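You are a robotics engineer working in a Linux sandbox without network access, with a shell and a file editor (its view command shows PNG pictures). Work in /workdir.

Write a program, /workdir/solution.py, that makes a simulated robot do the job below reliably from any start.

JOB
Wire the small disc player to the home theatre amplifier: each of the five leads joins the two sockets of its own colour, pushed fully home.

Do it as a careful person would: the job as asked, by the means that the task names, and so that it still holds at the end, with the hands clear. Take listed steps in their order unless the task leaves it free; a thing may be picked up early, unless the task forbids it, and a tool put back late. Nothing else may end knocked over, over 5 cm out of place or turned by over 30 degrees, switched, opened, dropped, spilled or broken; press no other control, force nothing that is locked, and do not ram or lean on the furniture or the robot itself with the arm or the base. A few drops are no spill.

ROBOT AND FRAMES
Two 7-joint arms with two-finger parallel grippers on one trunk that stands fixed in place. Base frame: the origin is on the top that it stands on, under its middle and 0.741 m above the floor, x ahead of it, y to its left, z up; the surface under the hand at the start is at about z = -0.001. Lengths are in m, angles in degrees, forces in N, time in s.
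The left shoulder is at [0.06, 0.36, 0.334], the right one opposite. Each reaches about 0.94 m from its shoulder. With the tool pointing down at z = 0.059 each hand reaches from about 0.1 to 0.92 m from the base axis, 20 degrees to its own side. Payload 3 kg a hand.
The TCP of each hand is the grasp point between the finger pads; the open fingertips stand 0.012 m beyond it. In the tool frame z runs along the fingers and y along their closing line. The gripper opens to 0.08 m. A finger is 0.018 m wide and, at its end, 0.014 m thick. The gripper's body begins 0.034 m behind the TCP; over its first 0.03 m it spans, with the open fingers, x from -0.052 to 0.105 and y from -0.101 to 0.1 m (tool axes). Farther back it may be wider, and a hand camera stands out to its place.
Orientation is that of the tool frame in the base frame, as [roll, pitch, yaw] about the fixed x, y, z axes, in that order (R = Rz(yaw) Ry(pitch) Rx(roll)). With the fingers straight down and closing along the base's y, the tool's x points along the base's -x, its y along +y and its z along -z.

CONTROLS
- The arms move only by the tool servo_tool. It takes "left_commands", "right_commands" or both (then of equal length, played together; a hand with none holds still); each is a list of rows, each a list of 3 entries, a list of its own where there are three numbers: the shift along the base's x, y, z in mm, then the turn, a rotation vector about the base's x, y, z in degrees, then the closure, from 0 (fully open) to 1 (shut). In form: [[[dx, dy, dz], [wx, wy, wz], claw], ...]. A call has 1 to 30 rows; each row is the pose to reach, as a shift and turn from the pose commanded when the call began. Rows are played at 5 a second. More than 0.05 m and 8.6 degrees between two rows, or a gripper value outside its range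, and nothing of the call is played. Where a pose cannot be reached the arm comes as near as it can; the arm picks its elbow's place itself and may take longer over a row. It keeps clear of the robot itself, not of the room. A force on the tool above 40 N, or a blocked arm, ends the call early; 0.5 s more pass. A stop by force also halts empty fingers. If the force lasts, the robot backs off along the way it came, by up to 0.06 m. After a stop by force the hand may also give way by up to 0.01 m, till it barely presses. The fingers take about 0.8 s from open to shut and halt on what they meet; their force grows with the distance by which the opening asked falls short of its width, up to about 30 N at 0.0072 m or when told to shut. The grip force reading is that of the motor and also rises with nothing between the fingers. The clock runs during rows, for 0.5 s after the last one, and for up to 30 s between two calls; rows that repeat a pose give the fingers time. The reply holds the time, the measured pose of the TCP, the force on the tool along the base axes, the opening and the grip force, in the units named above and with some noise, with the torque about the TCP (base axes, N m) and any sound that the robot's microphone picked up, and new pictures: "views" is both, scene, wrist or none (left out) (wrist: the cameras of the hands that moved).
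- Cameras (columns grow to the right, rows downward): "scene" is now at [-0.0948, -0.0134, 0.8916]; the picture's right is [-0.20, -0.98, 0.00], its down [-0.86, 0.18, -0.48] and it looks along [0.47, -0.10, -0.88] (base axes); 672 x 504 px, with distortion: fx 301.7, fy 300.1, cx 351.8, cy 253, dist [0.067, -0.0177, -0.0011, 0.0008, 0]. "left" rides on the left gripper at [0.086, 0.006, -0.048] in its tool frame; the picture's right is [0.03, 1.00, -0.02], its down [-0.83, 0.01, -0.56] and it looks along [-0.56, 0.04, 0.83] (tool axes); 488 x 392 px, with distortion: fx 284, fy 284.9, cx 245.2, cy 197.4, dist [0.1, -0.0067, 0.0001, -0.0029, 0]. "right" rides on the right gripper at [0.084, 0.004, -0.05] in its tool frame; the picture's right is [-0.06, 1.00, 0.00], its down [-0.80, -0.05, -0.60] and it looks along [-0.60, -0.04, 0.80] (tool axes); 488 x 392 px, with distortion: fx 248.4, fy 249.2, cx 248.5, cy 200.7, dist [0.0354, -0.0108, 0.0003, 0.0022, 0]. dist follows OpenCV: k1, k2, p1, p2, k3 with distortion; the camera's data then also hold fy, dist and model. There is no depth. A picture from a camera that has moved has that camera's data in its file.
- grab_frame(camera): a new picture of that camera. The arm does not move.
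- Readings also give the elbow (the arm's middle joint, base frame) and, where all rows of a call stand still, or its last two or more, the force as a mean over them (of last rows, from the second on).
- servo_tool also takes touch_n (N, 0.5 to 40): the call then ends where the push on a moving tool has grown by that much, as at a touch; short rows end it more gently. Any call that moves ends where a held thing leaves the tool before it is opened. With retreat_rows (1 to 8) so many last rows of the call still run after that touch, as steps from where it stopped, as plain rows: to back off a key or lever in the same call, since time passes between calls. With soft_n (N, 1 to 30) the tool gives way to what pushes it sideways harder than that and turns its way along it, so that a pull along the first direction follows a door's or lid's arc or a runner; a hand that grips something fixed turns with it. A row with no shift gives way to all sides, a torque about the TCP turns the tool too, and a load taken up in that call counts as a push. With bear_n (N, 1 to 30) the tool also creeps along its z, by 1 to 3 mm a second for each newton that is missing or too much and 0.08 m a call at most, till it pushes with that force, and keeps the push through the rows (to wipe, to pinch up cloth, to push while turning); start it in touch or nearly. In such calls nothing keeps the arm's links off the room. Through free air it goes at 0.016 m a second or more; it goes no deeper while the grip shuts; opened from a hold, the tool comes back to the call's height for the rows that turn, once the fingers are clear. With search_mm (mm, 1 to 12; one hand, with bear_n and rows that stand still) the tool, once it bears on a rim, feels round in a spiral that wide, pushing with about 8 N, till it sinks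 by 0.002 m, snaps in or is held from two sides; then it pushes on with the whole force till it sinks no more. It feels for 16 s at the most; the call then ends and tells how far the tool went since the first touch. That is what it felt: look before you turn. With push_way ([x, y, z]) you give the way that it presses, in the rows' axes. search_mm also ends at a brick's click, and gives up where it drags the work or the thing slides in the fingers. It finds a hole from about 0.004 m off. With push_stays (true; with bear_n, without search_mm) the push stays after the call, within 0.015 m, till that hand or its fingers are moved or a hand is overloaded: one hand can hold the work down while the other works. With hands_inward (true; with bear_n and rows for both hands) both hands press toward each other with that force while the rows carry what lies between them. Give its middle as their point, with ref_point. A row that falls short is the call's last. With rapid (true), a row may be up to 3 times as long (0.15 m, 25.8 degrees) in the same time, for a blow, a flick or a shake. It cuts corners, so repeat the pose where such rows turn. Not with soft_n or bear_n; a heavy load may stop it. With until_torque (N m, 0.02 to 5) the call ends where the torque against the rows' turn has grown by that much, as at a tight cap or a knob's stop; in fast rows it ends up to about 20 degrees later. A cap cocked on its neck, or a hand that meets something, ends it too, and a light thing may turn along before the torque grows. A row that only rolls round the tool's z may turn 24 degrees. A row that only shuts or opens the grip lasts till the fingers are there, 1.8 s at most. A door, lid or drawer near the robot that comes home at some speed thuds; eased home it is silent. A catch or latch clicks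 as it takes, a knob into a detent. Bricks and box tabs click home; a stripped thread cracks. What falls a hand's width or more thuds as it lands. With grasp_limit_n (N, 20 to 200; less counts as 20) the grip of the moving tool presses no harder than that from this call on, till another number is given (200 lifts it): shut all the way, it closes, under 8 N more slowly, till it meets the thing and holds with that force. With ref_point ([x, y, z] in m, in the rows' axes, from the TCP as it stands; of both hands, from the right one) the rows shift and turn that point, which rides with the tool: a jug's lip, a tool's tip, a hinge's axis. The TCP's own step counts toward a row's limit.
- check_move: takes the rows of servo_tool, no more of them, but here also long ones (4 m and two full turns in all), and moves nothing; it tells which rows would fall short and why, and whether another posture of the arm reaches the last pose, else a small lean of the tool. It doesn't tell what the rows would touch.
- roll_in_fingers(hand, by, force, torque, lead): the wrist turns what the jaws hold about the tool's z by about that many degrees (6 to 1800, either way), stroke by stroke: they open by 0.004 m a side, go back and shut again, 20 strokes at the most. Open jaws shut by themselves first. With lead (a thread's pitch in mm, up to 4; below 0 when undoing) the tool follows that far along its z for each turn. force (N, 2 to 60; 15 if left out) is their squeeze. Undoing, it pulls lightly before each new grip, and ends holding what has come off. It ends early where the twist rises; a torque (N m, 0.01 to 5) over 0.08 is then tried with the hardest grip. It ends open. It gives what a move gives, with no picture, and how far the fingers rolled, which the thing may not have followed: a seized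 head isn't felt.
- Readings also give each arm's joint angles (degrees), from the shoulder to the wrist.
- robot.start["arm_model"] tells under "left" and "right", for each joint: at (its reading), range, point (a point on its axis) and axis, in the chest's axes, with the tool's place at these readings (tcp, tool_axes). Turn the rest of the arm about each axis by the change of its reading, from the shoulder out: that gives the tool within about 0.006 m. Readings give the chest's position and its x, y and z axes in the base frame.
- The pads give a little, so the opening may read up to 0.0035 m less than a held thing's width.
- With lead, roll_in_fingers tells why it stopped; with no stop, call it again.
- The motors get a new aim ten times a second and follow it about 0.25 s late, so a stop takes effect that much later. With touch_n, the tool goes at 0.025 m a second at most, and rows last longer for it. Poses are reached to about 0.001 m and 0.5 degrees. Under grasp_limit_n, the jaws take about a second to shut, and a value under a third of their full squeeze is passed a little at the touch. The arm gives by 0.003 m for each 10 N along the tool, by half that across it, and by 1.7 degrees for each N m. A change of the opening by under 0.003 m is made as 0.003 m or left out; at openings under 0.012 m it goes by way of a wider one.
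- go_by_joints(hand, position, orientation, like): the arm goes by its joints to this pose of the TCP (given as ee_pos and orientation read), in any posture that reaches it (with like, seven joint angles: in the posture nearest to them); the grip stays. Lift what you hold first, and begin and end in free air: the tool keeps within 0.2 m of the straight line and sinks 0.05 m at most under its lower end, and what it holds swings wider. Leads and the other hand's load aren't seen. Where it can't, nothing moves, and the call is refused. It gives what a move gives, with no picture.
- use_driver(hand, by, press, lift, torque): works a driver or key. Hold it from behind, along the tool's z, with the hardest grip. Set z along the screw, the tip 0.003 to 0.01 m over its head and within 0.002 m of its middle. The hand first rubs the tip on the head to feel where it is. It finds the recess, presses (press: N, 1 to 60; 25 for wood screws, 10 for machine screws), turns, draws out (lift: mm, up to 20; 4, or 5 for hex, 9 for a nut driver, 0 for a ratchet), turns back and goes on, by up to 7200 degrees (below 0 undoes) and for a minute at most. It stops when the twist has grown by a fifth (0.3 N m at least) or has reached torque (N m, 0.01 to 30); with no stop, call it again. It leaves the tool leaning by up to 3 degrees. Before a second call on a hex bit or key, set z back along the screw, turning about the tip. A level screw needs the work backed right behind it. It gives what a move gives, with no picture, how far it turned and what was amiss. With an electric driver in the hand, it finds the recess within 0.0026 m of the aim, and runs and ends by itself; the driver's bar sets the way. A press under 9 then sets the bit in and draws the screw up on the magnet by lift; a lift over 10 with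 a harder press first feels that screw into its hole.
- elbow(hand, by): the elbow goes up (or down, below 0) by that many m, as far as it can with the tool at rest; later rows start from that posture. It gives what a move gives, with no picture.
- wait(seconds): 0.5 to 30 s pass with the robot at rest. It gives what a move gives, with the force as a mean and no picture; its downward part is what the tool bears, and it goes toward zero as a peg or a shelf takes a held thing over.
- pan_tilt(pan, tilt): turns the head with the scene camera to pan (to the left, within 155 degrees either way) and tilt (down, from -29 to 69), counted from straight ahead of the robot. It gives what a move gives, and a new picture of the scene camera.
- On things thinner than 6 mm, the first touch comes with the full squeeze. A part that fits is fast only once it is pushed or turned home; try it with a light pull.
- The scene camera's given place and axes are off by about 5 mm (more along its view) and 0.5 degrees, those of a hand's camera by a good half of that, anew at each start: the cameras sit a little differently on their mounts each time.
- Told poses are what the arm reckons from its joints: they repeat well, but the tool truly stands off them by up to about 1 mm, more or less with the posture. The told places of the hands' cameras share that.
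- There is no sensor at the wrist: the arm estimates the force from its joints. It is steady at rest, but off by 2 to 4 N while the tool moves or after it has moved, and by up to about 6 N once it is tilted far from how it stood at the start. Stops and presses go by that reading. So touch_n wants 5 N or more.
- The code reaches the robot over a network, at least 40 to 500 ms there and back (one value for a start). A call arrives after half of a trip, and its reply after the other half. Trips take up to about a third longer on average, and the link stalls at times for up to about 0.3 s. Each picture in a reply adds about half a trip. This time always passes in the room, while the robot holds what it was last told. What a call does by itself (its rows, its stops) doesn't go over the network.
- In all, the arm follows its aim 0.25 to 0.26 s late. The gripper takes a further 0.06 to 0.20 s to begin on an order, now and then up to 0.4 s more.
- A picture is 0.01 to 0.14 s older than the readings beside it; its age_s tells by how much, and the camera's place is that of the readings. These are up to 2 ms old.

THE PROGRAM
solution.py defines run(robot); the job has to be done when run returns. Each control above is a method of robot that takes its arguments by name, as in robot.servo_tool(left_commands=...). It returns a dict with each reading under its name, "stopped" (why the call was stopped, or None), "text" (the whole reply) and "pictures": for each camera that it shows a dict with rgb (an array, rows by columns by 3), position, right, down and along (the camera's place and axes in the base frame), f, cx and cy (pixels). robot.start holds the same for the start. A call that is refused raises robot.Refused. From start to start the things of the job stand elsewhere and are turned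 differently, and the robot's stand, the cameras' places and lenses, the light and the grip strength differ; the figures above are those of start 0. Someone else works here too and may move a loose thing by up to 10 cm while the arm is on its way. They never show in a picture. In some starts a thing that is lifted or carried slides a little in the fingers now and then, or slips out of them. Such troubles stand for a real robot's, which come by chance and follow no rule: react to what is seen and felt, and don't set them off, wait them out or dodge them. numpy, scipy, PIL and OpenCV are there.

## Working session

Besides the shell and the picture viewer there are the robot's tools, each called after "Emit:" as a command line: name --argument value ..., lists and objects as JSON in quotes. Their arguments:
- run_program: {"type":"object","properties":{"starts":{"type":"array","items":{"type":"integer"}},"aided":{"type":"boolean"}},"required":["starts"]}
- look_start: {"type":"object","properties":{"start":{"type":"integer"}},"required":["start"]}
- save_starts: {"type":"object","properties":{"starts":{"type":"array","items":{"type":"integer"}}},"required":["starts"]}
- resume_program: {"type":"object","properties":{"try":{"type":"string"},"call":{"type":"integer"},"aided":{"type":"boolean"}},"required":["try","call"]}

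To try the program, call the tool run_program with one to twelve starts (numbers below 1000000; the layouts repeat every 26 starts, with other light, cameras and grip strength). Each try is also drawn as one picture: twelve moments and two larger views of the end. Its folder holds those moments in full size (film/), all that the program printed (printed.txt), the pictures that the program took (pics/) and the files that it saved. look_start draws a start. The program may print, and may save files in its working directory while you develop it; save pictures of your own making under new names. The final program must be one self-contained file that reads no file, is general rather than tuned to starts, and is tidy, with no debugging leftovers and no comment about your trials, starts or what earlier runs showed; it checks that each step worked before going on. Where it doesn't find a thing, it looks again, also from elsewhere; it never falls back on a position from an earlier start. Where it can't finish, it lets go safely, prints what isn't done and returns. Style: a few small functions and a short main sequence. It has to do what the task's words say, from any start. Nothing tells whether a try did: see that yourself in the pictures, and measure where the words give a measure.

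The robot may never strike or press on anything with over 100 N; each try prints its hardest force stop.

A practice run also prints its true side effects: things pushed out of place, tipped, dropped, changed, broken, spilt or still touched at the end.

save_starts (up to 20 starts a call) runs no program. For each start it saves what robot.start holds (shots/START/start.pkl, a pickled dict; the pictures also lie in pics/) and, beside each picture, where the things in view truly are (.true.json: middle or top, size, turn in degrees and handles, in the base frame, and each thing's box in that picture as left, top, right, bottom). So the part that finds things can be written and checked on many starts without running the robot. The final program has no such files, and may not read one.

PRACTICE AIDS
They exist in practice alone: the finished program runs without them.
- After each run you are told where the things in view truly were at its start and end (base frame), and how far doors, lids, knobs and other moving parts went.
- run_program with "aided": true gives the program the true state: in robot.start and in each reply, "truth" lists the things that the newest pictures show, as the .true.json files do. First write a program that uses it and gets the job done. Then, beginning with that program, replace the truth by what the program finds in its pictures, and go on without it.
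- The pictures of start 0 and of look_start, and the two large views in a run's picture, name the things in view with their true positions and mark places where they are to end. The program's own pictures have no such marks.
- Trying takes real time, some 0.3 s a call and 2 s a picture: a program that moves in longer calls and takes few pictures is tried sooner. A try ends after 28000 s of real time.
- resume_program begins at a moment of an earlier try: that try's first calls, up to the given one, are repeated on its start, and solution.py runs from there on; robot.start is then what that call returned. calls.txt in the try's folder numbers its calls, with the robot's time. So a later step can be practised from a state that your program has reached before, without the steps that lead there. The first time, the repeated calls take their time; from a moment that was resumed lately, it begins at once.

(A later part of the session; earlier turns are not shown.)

View /workdir/dev/m.png

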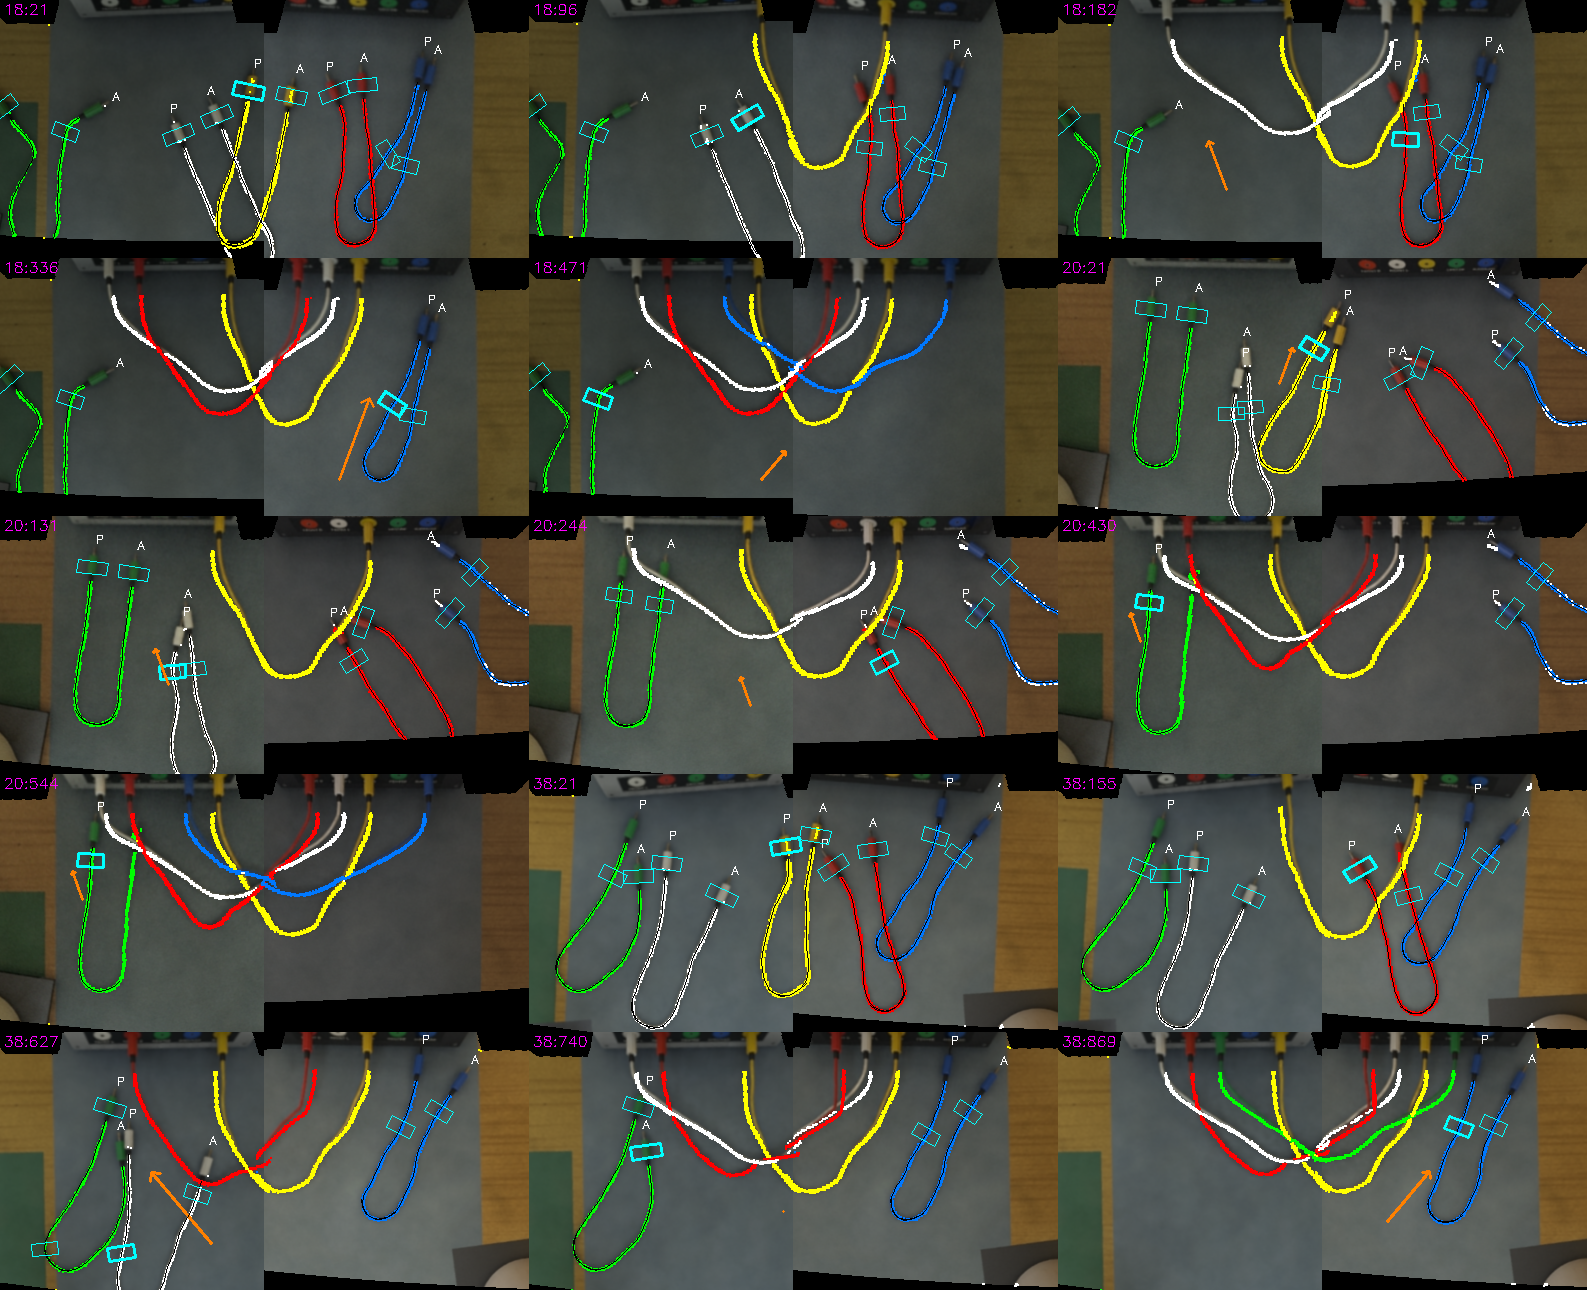

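```bash
cd /workdir/dev && wc -l src/* && cat build.sh && cat src/a_head.py src/b_panel.py
```

```text
  188 src/a_head.py
   93 src/b_panel.py
  106 src/c_arm.py
  109 src/d_plugs.py
  142 src/e_bench.py
  159 src/f_plan.py
  246 src/g_handle.py
   47 src/h_main.py
 1090 total
#!/bin/bash
# build.sh [extra files appended for experiments]
cd /workdir/dev; cat src/*.py > sol.py; cat sol.py "$@" > ../solution.py; python3 -m py_compile ../solution.py; rm -rf ../__pycache__
"""Wire the disc player to the amplifier: five leads, each between the two sockets of its colour.

Both boxes are eased back against the rail behind them, so that they bear the push. Then, plug by
plug: look over the bench, move aside any plug that the next lead would cover, pick a plug up,
measure it and its socket in one picture, push it home and check that it sits flush.

Lengths are in m, angles in degrees, forces in N. A heading is a direction on the bench.
"""
import itertools
from dataclasses import dataclass, field, replace

import cv2
import numpy as np
from scipy import ndimage
from scipy.optimize import linear_sum_assignment
from scipy.spatial import cKDTree
from scipy.spatial.transform import Rotation

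COLOURS = ("red", "green", "blue", "yellow", "white")
TYPICAL_TINT = np.array([1.0, 0.55, 0.5, 1.1, 0.6])
CABLE_TINT = np.array([0.95, 0.55, 0.47, 0.82, 0.6])
UP = np.array([0.0, 0.0, 1.0])

# A plug, along its axis from the middle of its coloured body.
BODY_HALF, BODY_RADIUS = 0.013, 0.0058
BOOT_END, BOOT_RADIUS = -0.022, 0.0034
PIN_END = 0.026
CABLE_RADIUS, CABLE_LENGTH = 0.0018, 0.47
AXIS_HEIGHT, ENTERED, FLUSH = 0.0053, 0.003, 0.003
# A plug whose cable holds its tail up sits off its usual place in the fingers, by this times the sine of its dip.
DIP_SHIFT = np.array([-0.014, 0.0, BODY_HALF])

# A box, roughly; the spacing and height of its sockets are measured.
SOCKET_PITCH, HEIGHT_PER_PITCH, DISC_PER_PITCH = 0.038, 1.052, 0.277
SOCKET_HEIGHT = HEIGHT_PER_PITCH * SOCKET_PITCH
BOX_HALF_WIDTH, BOX_DEPTH, BOX_HEIGHT = 0.135, 0.19, 0.10

# The robot. Leaning ahead keeps the hand's body off the boxes and its camera off the bench.
SHOULDER, WRIST_MIDDLE, WIDE_OPEN = np.array([0.06, 0.36, 0.334]), -45.0, 0.08
LEAN, TRAVEL_HEIGHT, CARRY_HEIGHT, GRIP_BACK = 14.0, 0.125, 0.115, 0.0045
PROBES = 0.0017 * np.array([(0, 0), (0, 1), (0, -1), (1, 0), (-1, 0), (0, 2), (1, 1), (-1, 1)])
GIVE = 0.0003  # how far the arm yields for each newton
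MOST_STEPS = 45


class Setback(Exception):
    """A step did not work out; the hand is made free and the bench is looked at anew."""


# ---------------------------------------------------------------- geometry

def along(heading):
    angle = np.radians(heading)
    return np.stack([np.cos(angle), np.sin(angle), np.zeros_like(angle)], axis=-1)


def leftward(heading):
    return along(heading + 90.0)


def heading_of(vector):
    return np.degrees(np.arctan2(vector[..., 1], vector[..., 0]))


def wrapped(angle):
    return (angle + 180.0) % 360.0 - 180.0


def length(vector):
    return np.linalg.norm(vector, axis=-1)


def lattice(*axes):
    """All combinations of the given values, one per row."""
    return np.array(list(itertools.product(*axes)), dtype=float)


def arc(first, last, count):
    """Points on an upright unit circle as (ahead, left, up), counted from its left over its top."""
    return np.roll(along(np.linspace(first, last, count)), 1, axis=-1)


def placed(points, origin, heading):
    """Points given as (ahead, left, up) from one or many places and headings, in the base frame."""
    heading = np.asarray(heading, dtype=float)[..., None]
    return (np.asarray(origin)[..., None, :] + points[..., :1] * along(heading)
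            + points[..., 1:2] * leftward(heading) + points[..., 2:] * UP)


def tool_rotation(heading, lean):
    """Fingers down, leaning ahead by `lean`, with the hand's camera behind them."""
    return Rotation.from_euler("yz", [180.0 - lean, heading], degrees=True)


def climb(score, guesses, steps, halvings=5):
    """The parameters with the highest score near the best of the guesses, and that score."""
    guesses = np.atleast_2d(guesses)
    best = guesses[np.argmax(score(guesses))]
    moves = lattice(*[(0, -step, step) if step else (0,) for step in steps])
    for _ in range(12 * halvings):
        scores = score(best + moves)
        best = best + moves[np.argmax(scores)]
        if np.argmax(scores) == 0:
            moves, halvings = moves / 2, halvings - 1
            if halvings == 0:
                break
    return best, float(scores.max())


# ---------------------------------------------------------------- pictures

class View:
    """A picture and the place it was taken from."""

    def __init__(self, picture, correction=0.0):
        self.origin = np.asarray(picture["position"]) + correction
        self.axes = np.array([picture["right"], picture["down"], picture["along"]]).T
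        self.focal = picture["f"], picture.get("fy", picture["f"])
        self.centre = picture["cx"], picture["cy"]
        self.distortion = picture.get("dist", np.zeros(5))
        self.rgb = cv2.GaussianBlur(np.asarray(picture["rgb"], dtype=np.float32), (0, 0), 0.6)

    def pixels(self, points):
        local = ((points - self.origin) @ self.axes).astype(np.float32)
        depth = np.maximum(local[..., 2], 1e-3)
        x, y = np.clip(local[..., 0] / depth, -1.6, 1.6), np.clip(local[..., 1] / depth, -1.3, 1.3)
        k1, k2, p1, p2, k3 = map(float, self.distortion)
        r2 = x * x + y * y
        gain = 1 + r2 * (k1 + r2 * (k2 + r2 * k3))
        column = self.focal[0] * (x * gain + 2 * p1 * x * y + p2 * (r2 + 2 * x * x)) + self.centre[0]
        row = self.focal[1] * (y * gain + 2 * p2 * x * y + p1 * (r2 + 2 * y * y)) + self.centre[1]
        return column, row

    def colour(self, points):
        """The colour seen toward each point; not a number where it is out of the picture."""
        column, row = (np.float32(part).reshape(-1, points.shape[-2]) for part in self.pixels(points))
        seen = cv2.remap(self.rgb, column, row, cv2.INTER_LINEAR, borderValue=(np.nan,) * 3)
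        return seen.reshape(points.shape)

    def brightness(self, points):
        return self.colour(points).max(axis=-1)

    def blank(self, corners):
        """Strike out the part of the picture that a convex body covers."""
        outline = cv2.convexHull(np.stack(self.pixels(corners), axis=-1).astype(np.int32))
        cv2.fillConvexPoly(self.rgb, outline, (np.nan,) * 3)


def tints(rgb):
    """How red, green, blue, yellow and white each colour is, on a logarithmic scale."""
    r, g, b = np.moveaxis(np.log(rgb + 10.0), -1, 0)
    return np.stack([r - np.maximum(g, b), g - np.maximum(r, b), b - np.maximum(r, g),
                     np.minimum(r, g) - b, np.minimum(np.minimum(r, g), b)], axis=-1)


def hue(rgb):
    """The index in COLOURS that each colour is most like; all greys count as white."""
    strengths = tints(np.nan_to_num(rgb)) / TYPICAL_TINT
    strengths[..., 4] = 0.4
    return np.argmax(strengths, axis=-1)


def contrast(bright, dark):
    """A score for each stretch of an edge, in which no single strong stretch prevails."""
    step = np.nan_to_num(bright - dark) / 40.0
    return np.sign(step) * np.log1p(np.abs(step))


def camera_offset(view, arm):
    """How far the camera sits from its told place (tool axes), by the black pads on the white fingers."""
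    position, rotation, half = arm.position, arm.rotation, arm.gap / 2
    side = [(0.009, half + 0.0100, z, 0, 1, 0) for z in np.linspace(-0.005, 0.009, 10)]
    top = [(x, half + 0.0088, -0.0055, 0, 0, -1) for x in np.linspace(-0.005, 0.008, 10)]
    outline = np.array(side + top)
    outline = np.vstack([outline, outline * (1, -1, 1, 1, -1, 1)])
    edge, outward = position + rotation.apply(outline[:, :3]), rotation.apply(outline[:, 3:])

    def score(offsets, reach):
        points = edge - rotation.apply(offsets)[:, None]
        return contrast(view.brightness(points + reach * outward),
                        view.brightness(points - reach * outward)).mean(axis=1)

    span = np.linspace(-0.0075, 0.0075, 11)
    offset, _ = climb(lambda o: score(o, 0.0015), lattice(span, span, span), [0.001] * 3, 2)
    return climb(lambda o: score(o, 0.0004), offset + lattice(*[span / 5] * 3), [0.0003] * 3, 4)[0]



# ---------------------------------------------------------------- socket panels

@dataclass
class Panel:
    """The row of five sockets on a box: its middle socket and the heading into the box."""
    middle: np.ndarray
    heading: float
    pitch: float = SOCKET_PITCH
    colours: tuple = ()
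    filled: set = field(default_factory=set)
    home: set = field(default_factory=set)

    @property
    def oversize(self):
        """By what share this set of things is larger than usual."""
        return self.pitch / SOCKET_PITCH - 1

    def socket(self, colour):
        return self.middle + leftward(self.heading) * self.pitch * (2 - self.colours.index(colour))


def spot_panels(view):
    """The rows of five coloured spots on black in a view from afar, the left one first."""
    cell = 0.003
    x, y = np.meshgrid(np.arange(0.1, 0.9, cell), np.arange(-0.7, 0.7, cell))
    ground = np.stack([x, y, np.full_like(x, SOCKET_HEIGHT - 0.004)], axis=-1)
    level = np.log(np.nan_to_num(view.brightness(ground), nan=255.0) + 10)
    spots = level - ndimage.grey_opening(level, size=13)
    peaks = (spots == ndimage.maximum_filter(spots, size=7)) & (spots > 0.2)
    candidates = ground[peaks][np.argsort(-spots[peaks])[:150]]
    row = lattice([0], np.linspace(2.5, -2.5, 11), [0])

    def score(poses):
        rgb = view.colour(placed(row * poses[:, 4, None, None], poses[:, :3], poses[:, 3]))
        light, tint = np.log(rgb.max(axis=-1) + 10), tints(rgb[:, 1::2])[..., :4]
        rise = light[:, 1::2] - np.maximum(light[:, :-1:2], light[:, 2::2])
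        variety = np.minimum(tint.max(axis=1) - np.median(tint, axis=1), 0.5).mean(axis=1)
        return np.nan_to_num(np.minimum(rise, 0.6).mean(axis=1) + rise.min(axis=1) / 2 + variety)

    headings = np.arange(-75.0, 76.0, 3.0)
    poses = np.array([(*point, heading, SOCKET_PITCH) for point in candidates for heading in headings])
    panels = []
    while len(poses) and len(panels) < 2:
        pose, quality = climb(score, poses, [0.002, 0.002, 0, 1.5, 0.001], 3)
        if quality < 0.6:
            break
        panels.append(Panel(pose[:3], pose[3]))
        poses = poses[length(poses[:, :3] - pose[:3]) > 0.2]
    return sorted(panels, key=lambda panel: -panel.middle @ leftward(panels[0].heading))


def disc_scores(view, panel, poses, reach):
    """For each pose (middle, heading, pitch), how well each of the five discs shows; a plug hides the lower rim."""
    rim = np.tile(arc(0, 340, 18), (5, 1))
    centres = np.repeat(lattice([0], np.arange(2, -3, -1), [0]), 18, axis=0)
    edge = (centres + DISC_PER_PITCH * rim) * poses[:, 4, None, None]
    inner, outer = (view.colour(placed(edge + out * rim, poses[:, :3], poses[:, 3])).reshape(-1, 5, 18, 3)
                    for out in (-reach, reach))
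    edges = contrast(inner.max(axis=-1), outer.max(axis=-1))
    scores = edges.mean(axis=2)
    for k, colour in enumerate(panel.colours):
        shown = slice(10 if colour in panel.filled else 18)
        coloured = (hue(inner[:, k, shown]) == COLOURS.index(colour)).mean(axis=1)
        scores[:, k] = edges[:, k, shown].mean(axis=1) * np.minimum(3 * coloured, 1)
    return scores


def fit_panel(panel, views, doubt, shift_only=False):
    """Move a panel to where it shows, within `doubt` of its last place. Tells whether enough discs show."""
    def refine(guesses, reach, halvings):
        steps = np.array([1, 1, 0, 0, 0] if shift_only else [1, 1, 1, 700, 0.2 * (len(views) > 1)]) * reach / 2
        return climb(lambda poses: sum(disc_scores(view, panel, poses, reach).mean(axis=1) for view in views),
                     guesses, steps, halvings)

    last, span = np.array([*panel.middle, panel.heading, panel.pitch]), np.arange(-doubt, doubt + 1e-6, 0.004)
    turn = 0 if shift_only else 4 * np.ceil(60 * doubt)
    rough = [refine(last + lattice(span, span, [0], [by], [0]), 0.003, 1)[0] for by in np.arange(-turn, turn + 1, 4)]
    fits = [refine(guess, 0.0015, 2) for guess in [last, *rough]]
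    pose, _ = refine(max(fits, key=lambda fit: fit[1])[0], 0.0006, 4)
    shows = np.sum(disc_scores(views[0], panel, pose[None], 0.0015) > 0.25) >= (2 if shift_only else 3)
    if shows:
        panel.middle, panel.heading, panel.pitch = pose[:3], pose[3], pose[4]
    return shows


def socket_colours(panel, views):
    """The colours of the sockets from left to right."""
    ring = lattice([0], [-0.005, 0.005], [-0.005, 0.005])
    centres = placed(lattice([0], np.arange(2, -3, -1) * panel.pitch, [0]), panel.middle, panel.heading)
    tint = tints(np.nanmedian([view.colour(placed(ring, centres, panel.heading)) for view in views], axis=(0, 2)))
    return tuple(COLOURS[k] for k in linear_sum_assignment(np.nan_to_num(tint), maximize=True)[1])
```

```bash
cd /workdir/dev && cat src/f_plan.py src/h_main.py
```

```text
# ---------------------------------------------------------------- planning

# Points on the fingers, the body and the camera of a hand, in tool axes.
HAND = np.vstack([lattice([-0.009, 0.009], [-0.024, 0, 0.024], [0.012, -0.01]),
                  lattice([-0.032, 0.032], np.linspace(-0.1, 0.1, 11), [-0.034, -0.07, -0.11]),
                  lattice([-0.052, 0.07, 0.105], [-0.045, 0, 0.045], [-0.045, -0.08])])
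FORBIDDEN = 100.0


@dataclass
class Grip:
    """Where an arm takes a lead: by the plug's body, or by the cable `slack` behind the plug's middle."""
    arm: Arm
    spot: np.ndarray
    heading: float
    slack: float = 0.0
    lean: float = LEAN
    opening: float = 0.018
    cost: float = 0.0
    halfway: bool = False


def tip_drop(lean):
    """How far the fingertips reach below the grasp point."""
    return 0.012 * np.cos(np.radians(lean)) + 0.009 * np.sin(np.radians(lean))


def hand_room(bench, spots, headings, lean):
    """How far a hand that touches the top there stays from the boxes, their plugs and the robot's stand."""
    blocks = [(np.array([0.0, y, 0.0]), 0.0, (x, half, 1.0))
              for x, y, half in ((0.07, 0, 0.06), (0.16, SHOULDER[1], 0.11), (0.16, -SHOULDER[1], 0.11))]
    for panel in bench.panels:
        blocks.append((panel.middle + BOX_DEPTH / 2 * along(panel.heading), panel.heading,
                       (BOX_DEPTH / 2, BOX_HALF_WIDTH, BOX_HEIGHT - SOCKET_HEIGHT)))
        blocks += [(panel.socket(colour), panel.heading, (0.04, 0.008, 0.006)) for colour in panel.filled]
    hand = placed(tool_rotation(0, lean).apply(HAND), spots * (1, 1, 0) + (bench.top + tip_drop(lean)) * UP, headings)
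    return np.min([(np.abs((hand - centre) @ np.array([along(heading), leftward(heading), UP]).T) - half_size)
                   .max(axis=-1).min(axis=-1) for centre, heading, half_size in blocks], axis=0)


def clutter_around(bench, plug):
    """Everything on the bench but this plug and the first stretch of its cable."""
    own = np.vstack([plug.outline(), *np.linspace(plug.cable[:-1], plug.cable[1:], 5)])
    cables = np.vstack(list(bench.cables.values()))
    foreign = cables[cKDTree(own[:, :2]).query(cables[:, :2])[0] > 0.0045]
    others = [other.outline() for other in bench.plugs if other.quality and other is not plug]
    return cKDTree(np.vstack([foreign, *others])[:, :2])


def finger_room(clutter, spots, headings, opening):
    """How far the open fingers stay from the clutter."""
    footprint = lattice(np.linspace(-0.008, 0.009, 7), np.linspace(-1, 1, 15) * (opening / 2 + 0.012), [0])
    return clutter.query(placed(footprint, spots, headings)[..., :2], distance_upper_bound=0.04)[0].min(axis=-1)


def carrying_strain(arm, spots, headings, panel, colour):
    at_socket = arm.strain(panel.socket(colour) - 0.05 * along(panel.heading), panel.heading)
    return np.maximum(arm.strain(spots, headings), at_socket)


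def possible_grips(bench, plug, panel):
    """Ways to take this end. Cheapest is the plug's body if it lies free, then a free bit of cable near it."""
    clutter, tried, grips = clutter_around(bench, plug), bench.tried[plug.colour], []
    for arm in bench.arms:
        if plug.quality:
            grips.append(Grip(arm, plug.middle - GRIP_BACK * along(plug.heading), plug.heading))
        for k, skew in itertools.product(range(2, len(plug.cable) - 1), (0, -25, 25)):
            heading = heading_of(plug.cable[k - 1] - plug.cable[k + 1]) + skew
            slack = plug.hidden + 0.01 * k - BOOT_END
            grips.append(Grip(arm, plug.cable[k], heading, slack, 0.0, 0.012, 1.8 + 8 * slack + abs(skew) / 50))
    for grip in grips:
        room = finger_room(clutter, grip.spot, grip.heading, grip.opening)
        if grip.slack:
            strain = grip.arm.strain(grip.spot, grip.heading)
            grip.cost += np.interp(room, [0.002, 0.008], [0.8, 0]) + 0.5 * len(tried)
        else:
            strain = carrying_strain(grip.arm, grip.spot, grip.heading, panel, plug.colour)
        grip.cost += (strain + 5 * (room < 0.0028) + 5 * sum(length(grip.spot - spot) < 0.015 for spot in tried)
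                      + FORBIDDEN * (strain > 1 or hand_room(bench, grip.spot, grip.heading, grip.lean) < 0.005))
    return [grip for grip in grips if grip.cost < FORBIDDEN]


def destination(bench, plug):
    """The box for this end. The left strand of a loose lead goes to the left box, so that no loop forms."""
    panels, ends = bench.open_panels(plug.colour), bench.ends(plug.colour)
    if len(panels) == 1:
        return panels[0]
    centre = np.median(np.vstack([bench.cables[plug.colour], plug.cable]), axis=0)
    other = next((end.cable[:14].mean(axis=0) for end in ends if end is not plug), centre)
    onward = np.mean([end.middle for end in ends], axis=0) - centre if len(ends) == 2 else 0.0
    left = leftward(heading_of(onward + 0.05 * along(bench.heading)))
    return panels[0] if (plug.cable[:14].mean(axis=0) - other) @ left > 0 else panels[1]


def turn_of(bench, colour):
    """Leads are done one by one from the middle of the bench outward; one that keeps failing has to wait."""
    tries = len(bench.tried[colour])
    outward = abs(np.mean([bench.left_of_middle(end.middle) for end in bench.ends(colour)]))
    return tries // 6, not tries and len(bench.open_panels(colour)) == 2, outward


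def upset(bench, panel, colour, loose_end):
    """How badly a lead's loose end would be crossed, and how badly dragged, by plugging the other into this box."""
    way = panel.socket(colour) - loose_end
    apart = way @ leftward(bench.heading) * (1 if panel is bench.panels[0] else -1)
    return np.interp(apart, [0.01, 0.07], [6, 0]), np.interp(length(way), [0.3, 0.36], [0, 5])


def next_step(bench):
    """The plug to deal with next, its box and its grip; None if there is none.

    Where neither end of a lead can go in first without upsetting the other, one is laid halfway to its socket.
    """
    for colour in sorted({plug.colour for plug in bench.plugs}, key=lambda colour: turn_of(bench, colour)):
        ends, upsets = bench.ends(colour), np.zeros((2, 2))
        panels = [destination(bench, end) for end in ends]
        if len(ends) == len(bench.open_panels(colour)) == 2:
            upsets = np.array([upset(bench, panel, colour, end.middle) for panel, end in zip(panels, ends[::-1])])
        halfway = upsets.sum(axis=1).min() > 1.5 and len(bench.tried[colour]) < 3
        steps = [(grip.cost + crossing + (0 if halfway else dragging), end, panel, replace(grip, halfway=halfway))
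                 for end, panel, (crossing, dragging) in zip(ends, panels, upsets)
                 for grip in possible_grips(bench, end, panel)]
        if steps:
            return min(steps, key=lambda step: step[0])[1:]
    return None


def lift_allowed(bench, plug, grip, spots):
    """How high a held lead can go above these spots without pulling on its plugged end; 0 if too far off."""
    heights = np.full(spots.shape[:-1], np.clip(0.09 + 0.8 * grip.slack, TRAVEL_HEIGHT, 0.2))
    for panel in bench.panels:
        if plug.colour in panel.filled:
            away = length((spots - panel.socket(plug.colour) + 0.035 * along(panel.heading))[..., :2])
            spare = (0.78 * (CABLE_LENGTH - grip.slack)) ** 2 - away ** 2
            heights = np.minimum(heights, (spare > 0) * (SOCKET_HEIGHT + np.sqrt(np.abs(spare))))
    return heights


def free_place(bench, plug, panel, grip):
    """A spot and heading to lay a held lead down at, so that its plug is easy to pick up."""
    poses = lattice(np.arange(-0.32, -0.08, 0.015), np.arange(-0.33, 0.34, 0.015), np.arange(-80, 81, 20))
    spots, headings = placed(poses * (1, 1, 0), bench.point(0, 0, 0), bench.heading), bench.heading + poses[:, 2]
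    middles, clutter = spots + min(grip.slack, 0.13) * along(headings), clutter_around(bench, plug)
    next_strain = np.min([carrying_strain(arm, middles, headings, panel, plug.colour) for arm in bench.arms], axis=0)
    natural = heading_of(middles - plug.cable[:17][-1])
    costs = (np.interp(finger_room(clutter, middles, headings, 0.018), [0, 0.012, 0.04], [5, 1.5, 0])
             + np.interp(finger_room(clutter, spots, headings, grip.opening), [0, 0.01], [0.7, 0])
             + np.interp(hand_room(bench, middles, headings, LEAN), [0.01, 0.02, 0.05], [6, 1, 0])
             + np.interp(next_strain, [0.7, 1], [0, 3]) + 3 * (np.abs(bench.left_of_middle(middles)) > 0.27)
             + 4 * np.abs(bench.left_of_middle(middles) - bench.left_of_middle(panel.socket(plug.colour)))
             + np.interp(lift_allowed(bench, plug, grip, spots), [0.06, TRAVEL_HEIGHT], [FORBIDDEN, 0])
             + FORBIDDEN * ((hand_room(bench, spots, headings, grip.lean) < 0.02) | (grip.arm.strain(spots, headings) > 0.95))
             + 5 * length((spots - grip.arm.position)[:, :2]) + np.abs(wrapped(headings - natural)) / 60
             + sum(length(spots - spot) < 0.03 for spot in bench.tried[plug.colour]))
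    if grip.halfway:
        costs += sum(upset(bench, bench.panels[panel is bench.panels[0]], plug.colour, middles))
    return spots[np.argmin(costs)], headings[np.argmin(costs)]


def inspect(bench):
    """Look at all plugs once more, and push those that stand out."""
    for panel in bench.panels:
        before = bench.above(panel.middle - 0.06 * along(panel.heading), TRAVEL_HEIGHT)
        raise_hands(bench)
        arm = bench.take_arm(min(bench.arms, key=lambda arm: arm.strain(before, panel.heading)))
        arm.swing(before, panel.heading, 0.0)
        view = face_panel(bench, arm, panel, panel.middle)
        for colour, out in [(colour, protrusion(view, panel, colour)) for colour in COLOURS]:
            if colour in panel.filled if out is None else out > FLUSH or colour not in panel.home:
                push_home(bench, arm, panel, colour, colour in panel.home)


# ---------------------------------------------------------------- the job

def wire(bench):
    """Take one step after another, each after a fresh look, till all plugs are seen to be home."""
    inspections = 0
    for _ in range(MOST_STEPS):
        try:
            survey(bench)
            step = next_step(bench)
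            if step:
                deal_with(bench, *step)
                continue
            inspections += 1
            inspect(bench)
            if not bench.undone():
                return
        except Setback as setback:
            print(f"Looking again: {setback}.")
        if inspections == 4:
            return


def run(robot):
    bench = Bench(robot)
    try:
        find_boxes(bench)
        raise_hands(bench)
        measure_boxes(bench)
        wire(bench)
        raise_hands(bench)
    except Setback as setback:
        print(f"Stopping: {setback}.")
    undone = bench.undone()
    print(f"Leads that are not done: {', '.join(undone)}." if undone else "All ten plugs are home.")
```

```bash
cd /workdir/dev && cat src/c_arm.py src/d_plugs.py src/e_bench.py
```

```text
# ---------------------------------------------------------------- arms

class Arm:
    """One arm and its newest readings. Poses are a position, a heading and a lean."""

    def __init__(self, robot, side):
        self.robot, self.side, self.sign = robot, side, 1 if side == "left" else -1
        self.shoulder = SHOULDER * (1, self.sign, 1)
        self.opening, self.parked = WIDE_OPEN, False
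        self.read(robot.start)
        self.camera_offset = camera_offset(View(robot.start["pictures"][side]), self)

    def read(self, reply):
        self.position, self.force, self.elbow, self.gap = (
            np.array(reply[f"{self.side}_{name}"]) for name in ("ee_pos", "wrist_force", "elbow", "finger_gap"))
        self.rotation = Rotation.from_euler("xyz", reply[f"{self.side}_orientation"], degrees=True)
        _, across, fingers = self.rotation.as_matrix().T
        self.heading = self.unwound(self.position, heading_of(across) - 90.0)
        self.lean = np.degrees(np.arctan2(fingers @ along(self.heading), -fingers[2]))
        return reply

    @property
    def holding(self):
        return self.opening == 0 and self.gap > 0.0008

    def wrist_turn(self, position, heading):
        """Roughly the angle of the last joint, within half a turn of the middle of its range."""
        turn = self.sign * (heading - heading_of(position - self.shoulder))
        return wrapped(turn - WRIST_MIDDLE) + WRIST_MIDDLE

    def unwound(self, position, heading):
        return heading_of(position - self.shoulder) + self.sign * self.wrist_turn(position, heading)

    def strain(self, position, heading):
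        """How awkward a pose near the bench is for this arm; above 1 it is out of reach."""
        radius = length((position - 0.05 * along(heading) - self.shoulder)[..., :2])
        return np.maximum(np.abs(radius - 0.53) / 0.24, np.abs(self.wrist_turn(position, heading) - WRIST_MIDDLE) / 155)

    def move(self, position=None, heading=None, lean=None, opening=None, step=0.04, hold=0, **guards):
        """Go straight to a pose; what is left out stays as it is. Gives the last reply."""
        self.opening, self.parked = self.opening if opening is None else opening, False
        turning = heading is not None
        goal = np.array([*(self.position if position is None else position), self.heading, self.lean])
        if turning:
            goal[3:] = self.unwound(goal[:3], heading), lean
        while True:
            here = np.array([*self.position, self.heading, self.lean])
            count = int(np.ceil(max(length((goal - here)[:3]) / step, length((goal - here)[3:]) / 7.0, 0.5)))
            rows = [[(1000 * (pose[:3] - self.position)).tolist(),
                     (turning * (tool_rotation(*pose[3:]) * self.rotation.inv()).as_rotvec(degrees=True)).tolist(),
                     1 - self.opening / WIDE_OPEN] for pose in np.linspace(here, goal, count + 1)[1:25]]
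            commands = {f"{self.side}_commands": rows + rows[-1:] * hold}
            reply = self.read(self.robot.servo_tool(**commands, **guards))
            if reply["stopped"] or count == len(rows):
                return reply

    def reach(self, position, heading, lean, **options):
        """A move through free air, which has to arrive."""
        if self.move(position, heading, lean, **options)["stopped"] or length(position - self.position) > 0.012:
            raise Setback(f"the {self.side} hand did not get where it was sent")
        if abs((self.elbow - self.shoulder) @ leftward(heading_of(position - self.shoulder))) > 0.07:
            self.read(self.robot.elbow(hand=self.side, by=0.2))

    def press(self, direction, distance, force, step=0.001):
        """Creep on till something pushes back with that force. Gives the replies."""
        start, replies = self.position, []
        for _ in range(8):
            left, spare = distance - (self.position - start) @ direction, force + min(self.force @ direction, 0.0)
            if replies and (replies[-1]["stopped"] or left < 0.002 or spare < 4):
                break
            goal = self.position + min(left, 23.5 * step) * direction
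            replies.append(self.move(goal, step=step, touch_n=max(spare, 5.0)))
        return replies

    def swing(self, position, heading, lean):
        """A long way through free air, ending with the elbow up."""
        like = [-self.sign * heading_of(position - self.shoulder), 0, 0, 130, 0, 50, self.wrist_turn(position, heading)]
        orientation = tool_rotation(heading, lean).as_euler("xyz", degrees=True)
        self.parked = False
        try:
            reply = self.robot.go_by_joints(hand=self.side, position=position.tolist(),
                                            orientation=orientation.tolist(), like=np.array(like).tolist())
        except self.robot.Refused:
            return self.reach(position, heading, lean)
        if self.read(reply)["stopped"]:
            raise Setback(f"the {self.side} arm was stopped on its way")

    def park(self, toward):
        """Hold the hand level: above the other arm's wrist, below any shelf."""
        bearing = heading_of(toward - self.shoulder)
        if not self.parked:
            self.swing(self.shoulder + 0.53 * along(bearing) + 0.25 * UP, bearing, 75.0)
        self.parked = True

    def look(self, past_fingers=True):
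        """A picture taken at rest; as a rule with the fingers struck out."""
        self.move()
        picture = self.robot.grab_frame(camera=self.side)["pictures"][self.side]
        view = View(picture, self.rotation.apply(self.camera_offset))
        finger = lattice([-0.012, 0.012], [self.gap / 2 - 0.002, self.gap / 2 + 0.017], [-0.034, 0.014])
        finger[2::4, 1] += 0.017
        for side in (-1, 1) * past_fingers:
            view.blank(self.position + self.rotation.apply(finger * (1, side, 1)))
        return view


# ---------------------------------------------------------------- loose plugs

@dataclass
class Plug:
    """A loose plug, how clearly it shows (0: not at all), and its cable's course from `hidden` behind its boot."""
    colour: str
    middle: np.ndarray
    heading: float
    quality: float
    cable: np.ndarray = None
    hidden: float = 0.0

    def outline(self):
        body = lattice(np.linspace(-BODY_HALF, BODY_HALF, 9), [-0.005, 0.005], [0])
        axis = lattice(np.linspace(BOOT_END, PIN_END, 16), [0], [0])
        return placed(np.vstack([body, axis]), self.middle, self.heading)


class Chart:
    """A view redrawn from straight above, as how far each lead's colour stands out from the bench."""

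    def __init__(self, view, centre, half_size, cell=0.001):
        self.view, self.corner, self.cell = view, centre - (half_size, half_size, 0), cell
        steps = np.arange(0, 2 * half_size, cell)
        self.ground = self.corner + np.stack(np.meshgrid(steps, steps, [0.0], indexing="ij"), axis=-1)[:, :, 0]
        rgb = view.colour(self.ground)
        self.seen = ~np.isnan(rgb[..., 0])
        coarse = rgb[::5, ::5]
        coarse = coarse[tuple(ndimage.distance_transform_edt(~self.seen[::5, ::5], return_indices=True)[1])]
        bench = cv2.resize(ndimage.median_filter(coarse, size=(11, 11, 1)), rgb.shape[:2])
        gain = np.log(rgb.max(axis=-1) + 10) - np.log(bench.max(axis=-1) + 10)
        tint = tints(rgb)
        self.tint, excess = np.nan_to_num(tint), np.minimum(tint, tint - tints(bench))
        excess[..., 4] -= np.maximum(tint[..., :4].max(axis=-1) - 0.2, 0)
        self.layers = np.nan_to_num(np.dstack([excess / TYPICAL_TINT, -gain / 0.7])).astype(np.float32)

    def at(self, layer, points):
        cells = np.moveaxis((points - self.corner)[..., :2] / self.cell, -1, 0)
        return ndimage.map_coordinates(layer, cells, order=1)

    def plug_scores(self, colour, poses):
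        """How like a plug each pose (x, y, heading) looks: a coloured body, a black boot, then the cable."""
        tint, dark = self.layers[..., COLOURS.index(colour)], self.layers[..., 5]

        def mean(layer, ahead, aside):
            points = placed(lattice(ahead, aside, [0]) / 1000, poses * (1, 1, 0), poses[:, 2])
            return np.tanh(np.maximum(self.at(layer, points), 0)).mean(axis=1)

        body = np.minimum(mean(tint, [2, 5, 8, 11.5], [-4, -2, 2, 4]), mean(tint, [-2, -5, -8, -11.5], [-4, -2, 2, 4]))
        around = mean(tint, [-11, -6, 0, 6, 11], [-7.5, 7.5]) + mean(tint, [-18, -15, 15, 18], [-4, 4])
        boot, cable = mean(dark, [-20.5, -18, -15.5], [-1.2, 1.2]), mean(tint, [-26, -29, -32], [0])
        return body - around / 2 + (np.minimum(boot, body) + np.minimum(cable, body)) / 2

    def plugs(self, colour):
        """The few most plug-like things of this colour."""
        thick = ndimage.uniform_filter(np.minimum(self.layers[..., COLOURS.index(colour)], 1), 11)[::3, ::3]
        places = self.ground[::3, ::3][thick > 0.25][np.argsort(-thick[thick > 0.25])[:500]]
        guesses = (places[:, None] * (1, 1, 0) + lattice([0], [0], np.arange(0, 360, 12))).reshape(-1, 3)
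        scores, found = self.plug_scores(colour, guesses), []
        while len(found) < 4 and np.any(scores > 0.45):
            best = guesses[np.argmax(scores)]
            pose, quality = climb(lambda poses: self.plug_scores(colour, poses), best, [0.001, 0.001, 3], 3)
            found.append(Plug(colour, np.array([*pose[:2], self.corner[2]]), wrapped(pose[2]), quality))
            scores[length((guesses - best)[:, :2]) < 0.009] = 0
        return found

    def cables(self):
        """For each colour, points on the thin lines of that colour."""
        tint, disc = self.tint / CABLE_TINT, cv2.getStructuringElement(cv2.MORPH_ELLIPSE, (9, 9))
        ridges = np.dstack([cv2.morphologyEx(tint[..., k], cv2.MORPH_TOPHAT, disc) for k in range(5)])
        ridges = np.minimum(ridges, self.layers[..., :5] + (0.2, 0.2, 0.3, 0.1, 0))[::2, ::2]
        ridges[..., 4] = np.minimum(ridges[..., 4], 0.36)
        found = ridges.max(axis=-1) > 0.35
        return {colour: self.ground[::2, ::2][found & (ridges.argmax(axis=-1) == k)] for k, colour in enumerate(COLOURS)}

    def remoteness(self, points):
        """How far each point lies from below the camera; very far where the camera does not see it."""
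        return length((points - self.view.origin)[:, :2]) + (self.at(np.float32(self.seen), points) < 0.5)


def follow(points, start, heading, span):
    """A course in centimetre steps along the cable that leaves this place, as far as its points go."""
    tree, turns = cKDTree(points[:, :2]), np.arange(-48.0, 49.0, 6.0)

    def nearness(places):
        return np.exp(-(tree.query(places[..., :2], k=3)[0].mean(axis=-1) / 0.003) ** 2)

    paths, headings, scores = start[None, None], np.array([heading]), np.zeros(1)
    for _ in range(round(span / 0.01)):
        headings, paths = (headings[:, None] + turns).ravel(), np.repeat(paths, len(turns), axis=0)
        stretch = placed(lattice([0.005, 0.01], [0], [0]), paths[:, -1], headings)
        fresh = length(paths - stretch[:, -1:]).min(axis=1) > 0.006
        scores = (scores[:, None] - (turns / 60) ** 2).ravel() + fresh * nearness(stretch).mean(axis=1)
        best = np.argsort(-scores)[:150]
        paths, headings, scores = np.hstack([paths, stretch[:, -1:]])[best], headings[best], scores[best]
    return paths[0, :max(np.argmax(np.cumsum(nearness(paths[0]) - 0.35)) + 1, 4)]


def distinct(plugs, count):
    """The best few of these sightings that are convincing and not of the same plug."""
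    kept = []
    for plug in sorted(plugs, key=lambda plug: -plug.quality):
        if plug.quality > 0.75 and not any(
                abs((plug.middle - other.middle) @ leftward(other.heading)) < 0.009
                and length(plug.middle - other.middle) < 0.02 for other in kept):
            kept.append(plug)
    return kept[:count]


# ---------------------------------------------------------------- the boxes

class Bench:
    """The two arms, and what is known of the two boxes and the top they stand on."""

    def __init__(self, robot):
        self.robot = robot
        self.arms = [Arm(robot, "left"), Arm(robot, "right")]
        self.panels, self.top = [], 0.0
        self.plugs, self.cables = [], {}
        self.tried = {colour: [] for colour in COLOURS}

    @property
    def heading(self):
        return np.mean([panel.heading for panel in self.panels])

    def point(self, ahead, left, up):
        """A place counted from the top, midway between the two rows of sockets."""
        middle = np.mean([panel.middle for panel in self.panels], axis=0) * (1, 1, 0)
        return middle + ahead * along(self.heading) + left * leftward(self.heading) + (self.top + up) * UP

    def above(self, point, height):
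        return np.array([point[0], point[1], self.top + height])

    def open_panels(self, colour):
        return [panel for panel in self.panels if colour not in panel.filled]

    def ends(self, colour):
        return [plug for plug in self.plugs if plug.colour == colour]

    def undone(self):
        return [colour for colour in COLOURS if sum(colour in panel.home for panel in self.panels) < 2]

    def left_of_middle(self, points):
        return (points - self.point(0, 0, 0)) @ leftward(self.heading)

    def take_arm(self, arm):
        for other in self.arms:
            if other is not arm:
                other.park(self.point(0, 0.2 * other.sign, 0))
        return arm


def find_boxes(bench):
    """Spot both rows of sockets with the head camera, turning the head if they do not show."""
    bench.panels = spot_panels(View(bench.robot.start["pictures"]["scene"]))
    for pan, tilt in ((0, 60), (-25, 55), (25, 55), (0, 45)):
        if len(bench.panels) == 2:
            return
        for arm in bench.arms:
            arm.swing(np.array([0.42, 0.42 * arm.sign, 0.36]), 0.0, 0.0)
        bench.panels = spot_panels(View(bench.robot.pan_tilt(pan=pan, tilt=tilt)["pictures"]["scene"]))
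    if len(bench.panels) < 2:
        raise Setback("the two rows of sockets were not found")


def measure_boxes(bench):
    """Look at each row of sockets from two sides: its place, its spacing and its colours."""
    arm = bench.take_arm(min(bench.arms, key=lambda arm: max(
        arm.strain(panel.middle - 0.085 * along(panel.heading), panel.heading) for panel in bench.panels)))
    for panel in bench.panels:
        views = []
        for side in (0.035, -0.035):
            place = panel.middle - 0.085 * along(panel.heading) + side * leftward(panel.heading)
            arm.swing(bench.above(place, TRAVEL_HEIGHT), panel.heading, LEAN)
            views.append(arm.look())
        if not fit_panel(panel, views, 0.055):
            raise Setback("a row of sockets does not show from near by")
        panel.colours = socket_colours(panel, views)
    bench.top = np.mean([panel.middle[2] - HEIGHT_PER_PITCH * panel.pitch for panel in bench.panels])


def raise_hands(bench, ahead=-0.11, aside=0.16, lean=-25.0):
    """Each hand goes to look down on its own half of the bench."""
    for arm in sorted(bench.arms, key=lambda arm: arm.parked):
        arm.swing(bench.point(ahead, aside * arm.sign, 0.26), bench.heading, lean)


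def chart_of(bench, view, centre, half_size):
    """What a view shows of the top, without the boxes and the plugs in them."""
    for panel in bench.panels:
        view.blank(placed(lattice([0, BOX_DEPTH], [-BOX_HALF_WIDTH, BOX_HALF_WIDTH], [-SOCKET_HEIGHT, 0.03]),
                          panel.middle, panel.heading))
        for colour in panel.filled:
            view.blank(placed(lattice([-0.028, 0], *[[-0.008, 0.008]] * 2), panel.socket(colour), panel.heading))
    return Chart(view, bench.above(centre, AXIS_HEIGHT), half_size)


def cable_points(bench, charts):
    """Where each cable runs, by the camera that is nearest; close to a socket it hangs in the air."""
    parts = {colour: [] for colour in COLOURS}
    for chart in charts:
        for colour, points in chart.cables().items():
            points = points[chart.remoteness(points) < np.min([c.remoteness(points) for c in charts], axis=0) + 0.02]
            for panel in bench.panels:
                if colour in panel.filled:
                    rise = np.interp(length(points - panel.socket(colour)), [0.06, 0.17], [SOCKET_HEIGHT - AXIS_HEIGHT, 0])
                    rays = chart.view.origin - points
                    points = points + rays * (rise / rays[:, 2])[:, None]
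            parts[colour].append(points)
    return {colour: np.vstack(parts[colour]) for colour in COLOURS}


def far_end(bench, panel, colour):
    """The loose end of a lead that is plugged into this panel, as found by following its cable.

    The course from the loose plug is cut short where it has strayed onto the plugged half of the cable.
    """
    boot = panel.socket(colour) + (BOOT_END - BODY_HALF) * along(panel.heading)
    start = min(bench.cables[colour], key=lambda point: length((point - boot)[:2]), default=boot)
    course = follow(bench.cables[colour], bench.above(start, AXIS_HEIGHT), panel.heading + 180, CABLE_LENGTH - 0.06)
    for plug in bench.ends(colour):
        strayed = [k for k in range(6, len(plug.cable)) if length(course[:32 - k] - plug.cable[k]).min() < 0.008]
        plug.cable = plug.cable[:min(strayed, default=None)]
    heading, hidden = heading_of(course[-1] - course[-3]), CABLE_LENGTH - 0.02 - 0.01 * len(course)
    loose_part = course[::-1][:max(len(course) - 17, 2)]
    return Plug(colour, course[-1] - BOOT_END * along(heading), heading, 0.0, loose_part, hidden)


def survey(bench):
    """Find the boxes, the cables and the loose plugs; from further places too if the next plug is missing."""
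    begun = [(panel, colour) for panel in bench.panels for colour in sorted(panel.filled) if bench.open_panels(colour)]
    charts = []
    for ahead, aside, lean in ((-0.11, 0.16, -25.0), (-0.16, 0.16, -42.0), (-0.08, 0.24, -20.0)):
        raise_hands(bench, ahead, aside, lean)
        for arm, panel in zip(bench.arms, bench.panels):
            view = arm.look()
            if len(charts) < 2 and not fit_panel(panel, [view], 0.012):
                fit_panel(panel, [view], 0.11)
            charts.append(chart_of(bench, view, bench.point(-0.17, aside * arm.sign, 0), 0.3))
        bench.plugs = [plug for colour in COLOURS if bench.open_panels(colour) for plug in distinct(
            [plug for chart in charts for plug in chart.plugs(colour)], len(bench.open_panels(colour)))]
        seen = {plug.colour for plug in bench.plugs}
        if (seen or not bench.undone()) and all(colour in seen for _, colour in begun):
            break
    bench.cables = cable_points(bench, charts)
    for plug in bench.plugs:
        boot = plug.middle + BOOT_END * along(plug.heading)
        plug.cable = follow(bench.cables[plug.colour], boot, plug.heading + 180, 0.25)
    bench.plugs += [far_end(bench, panel, colour) for panel, colour in begun]
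```

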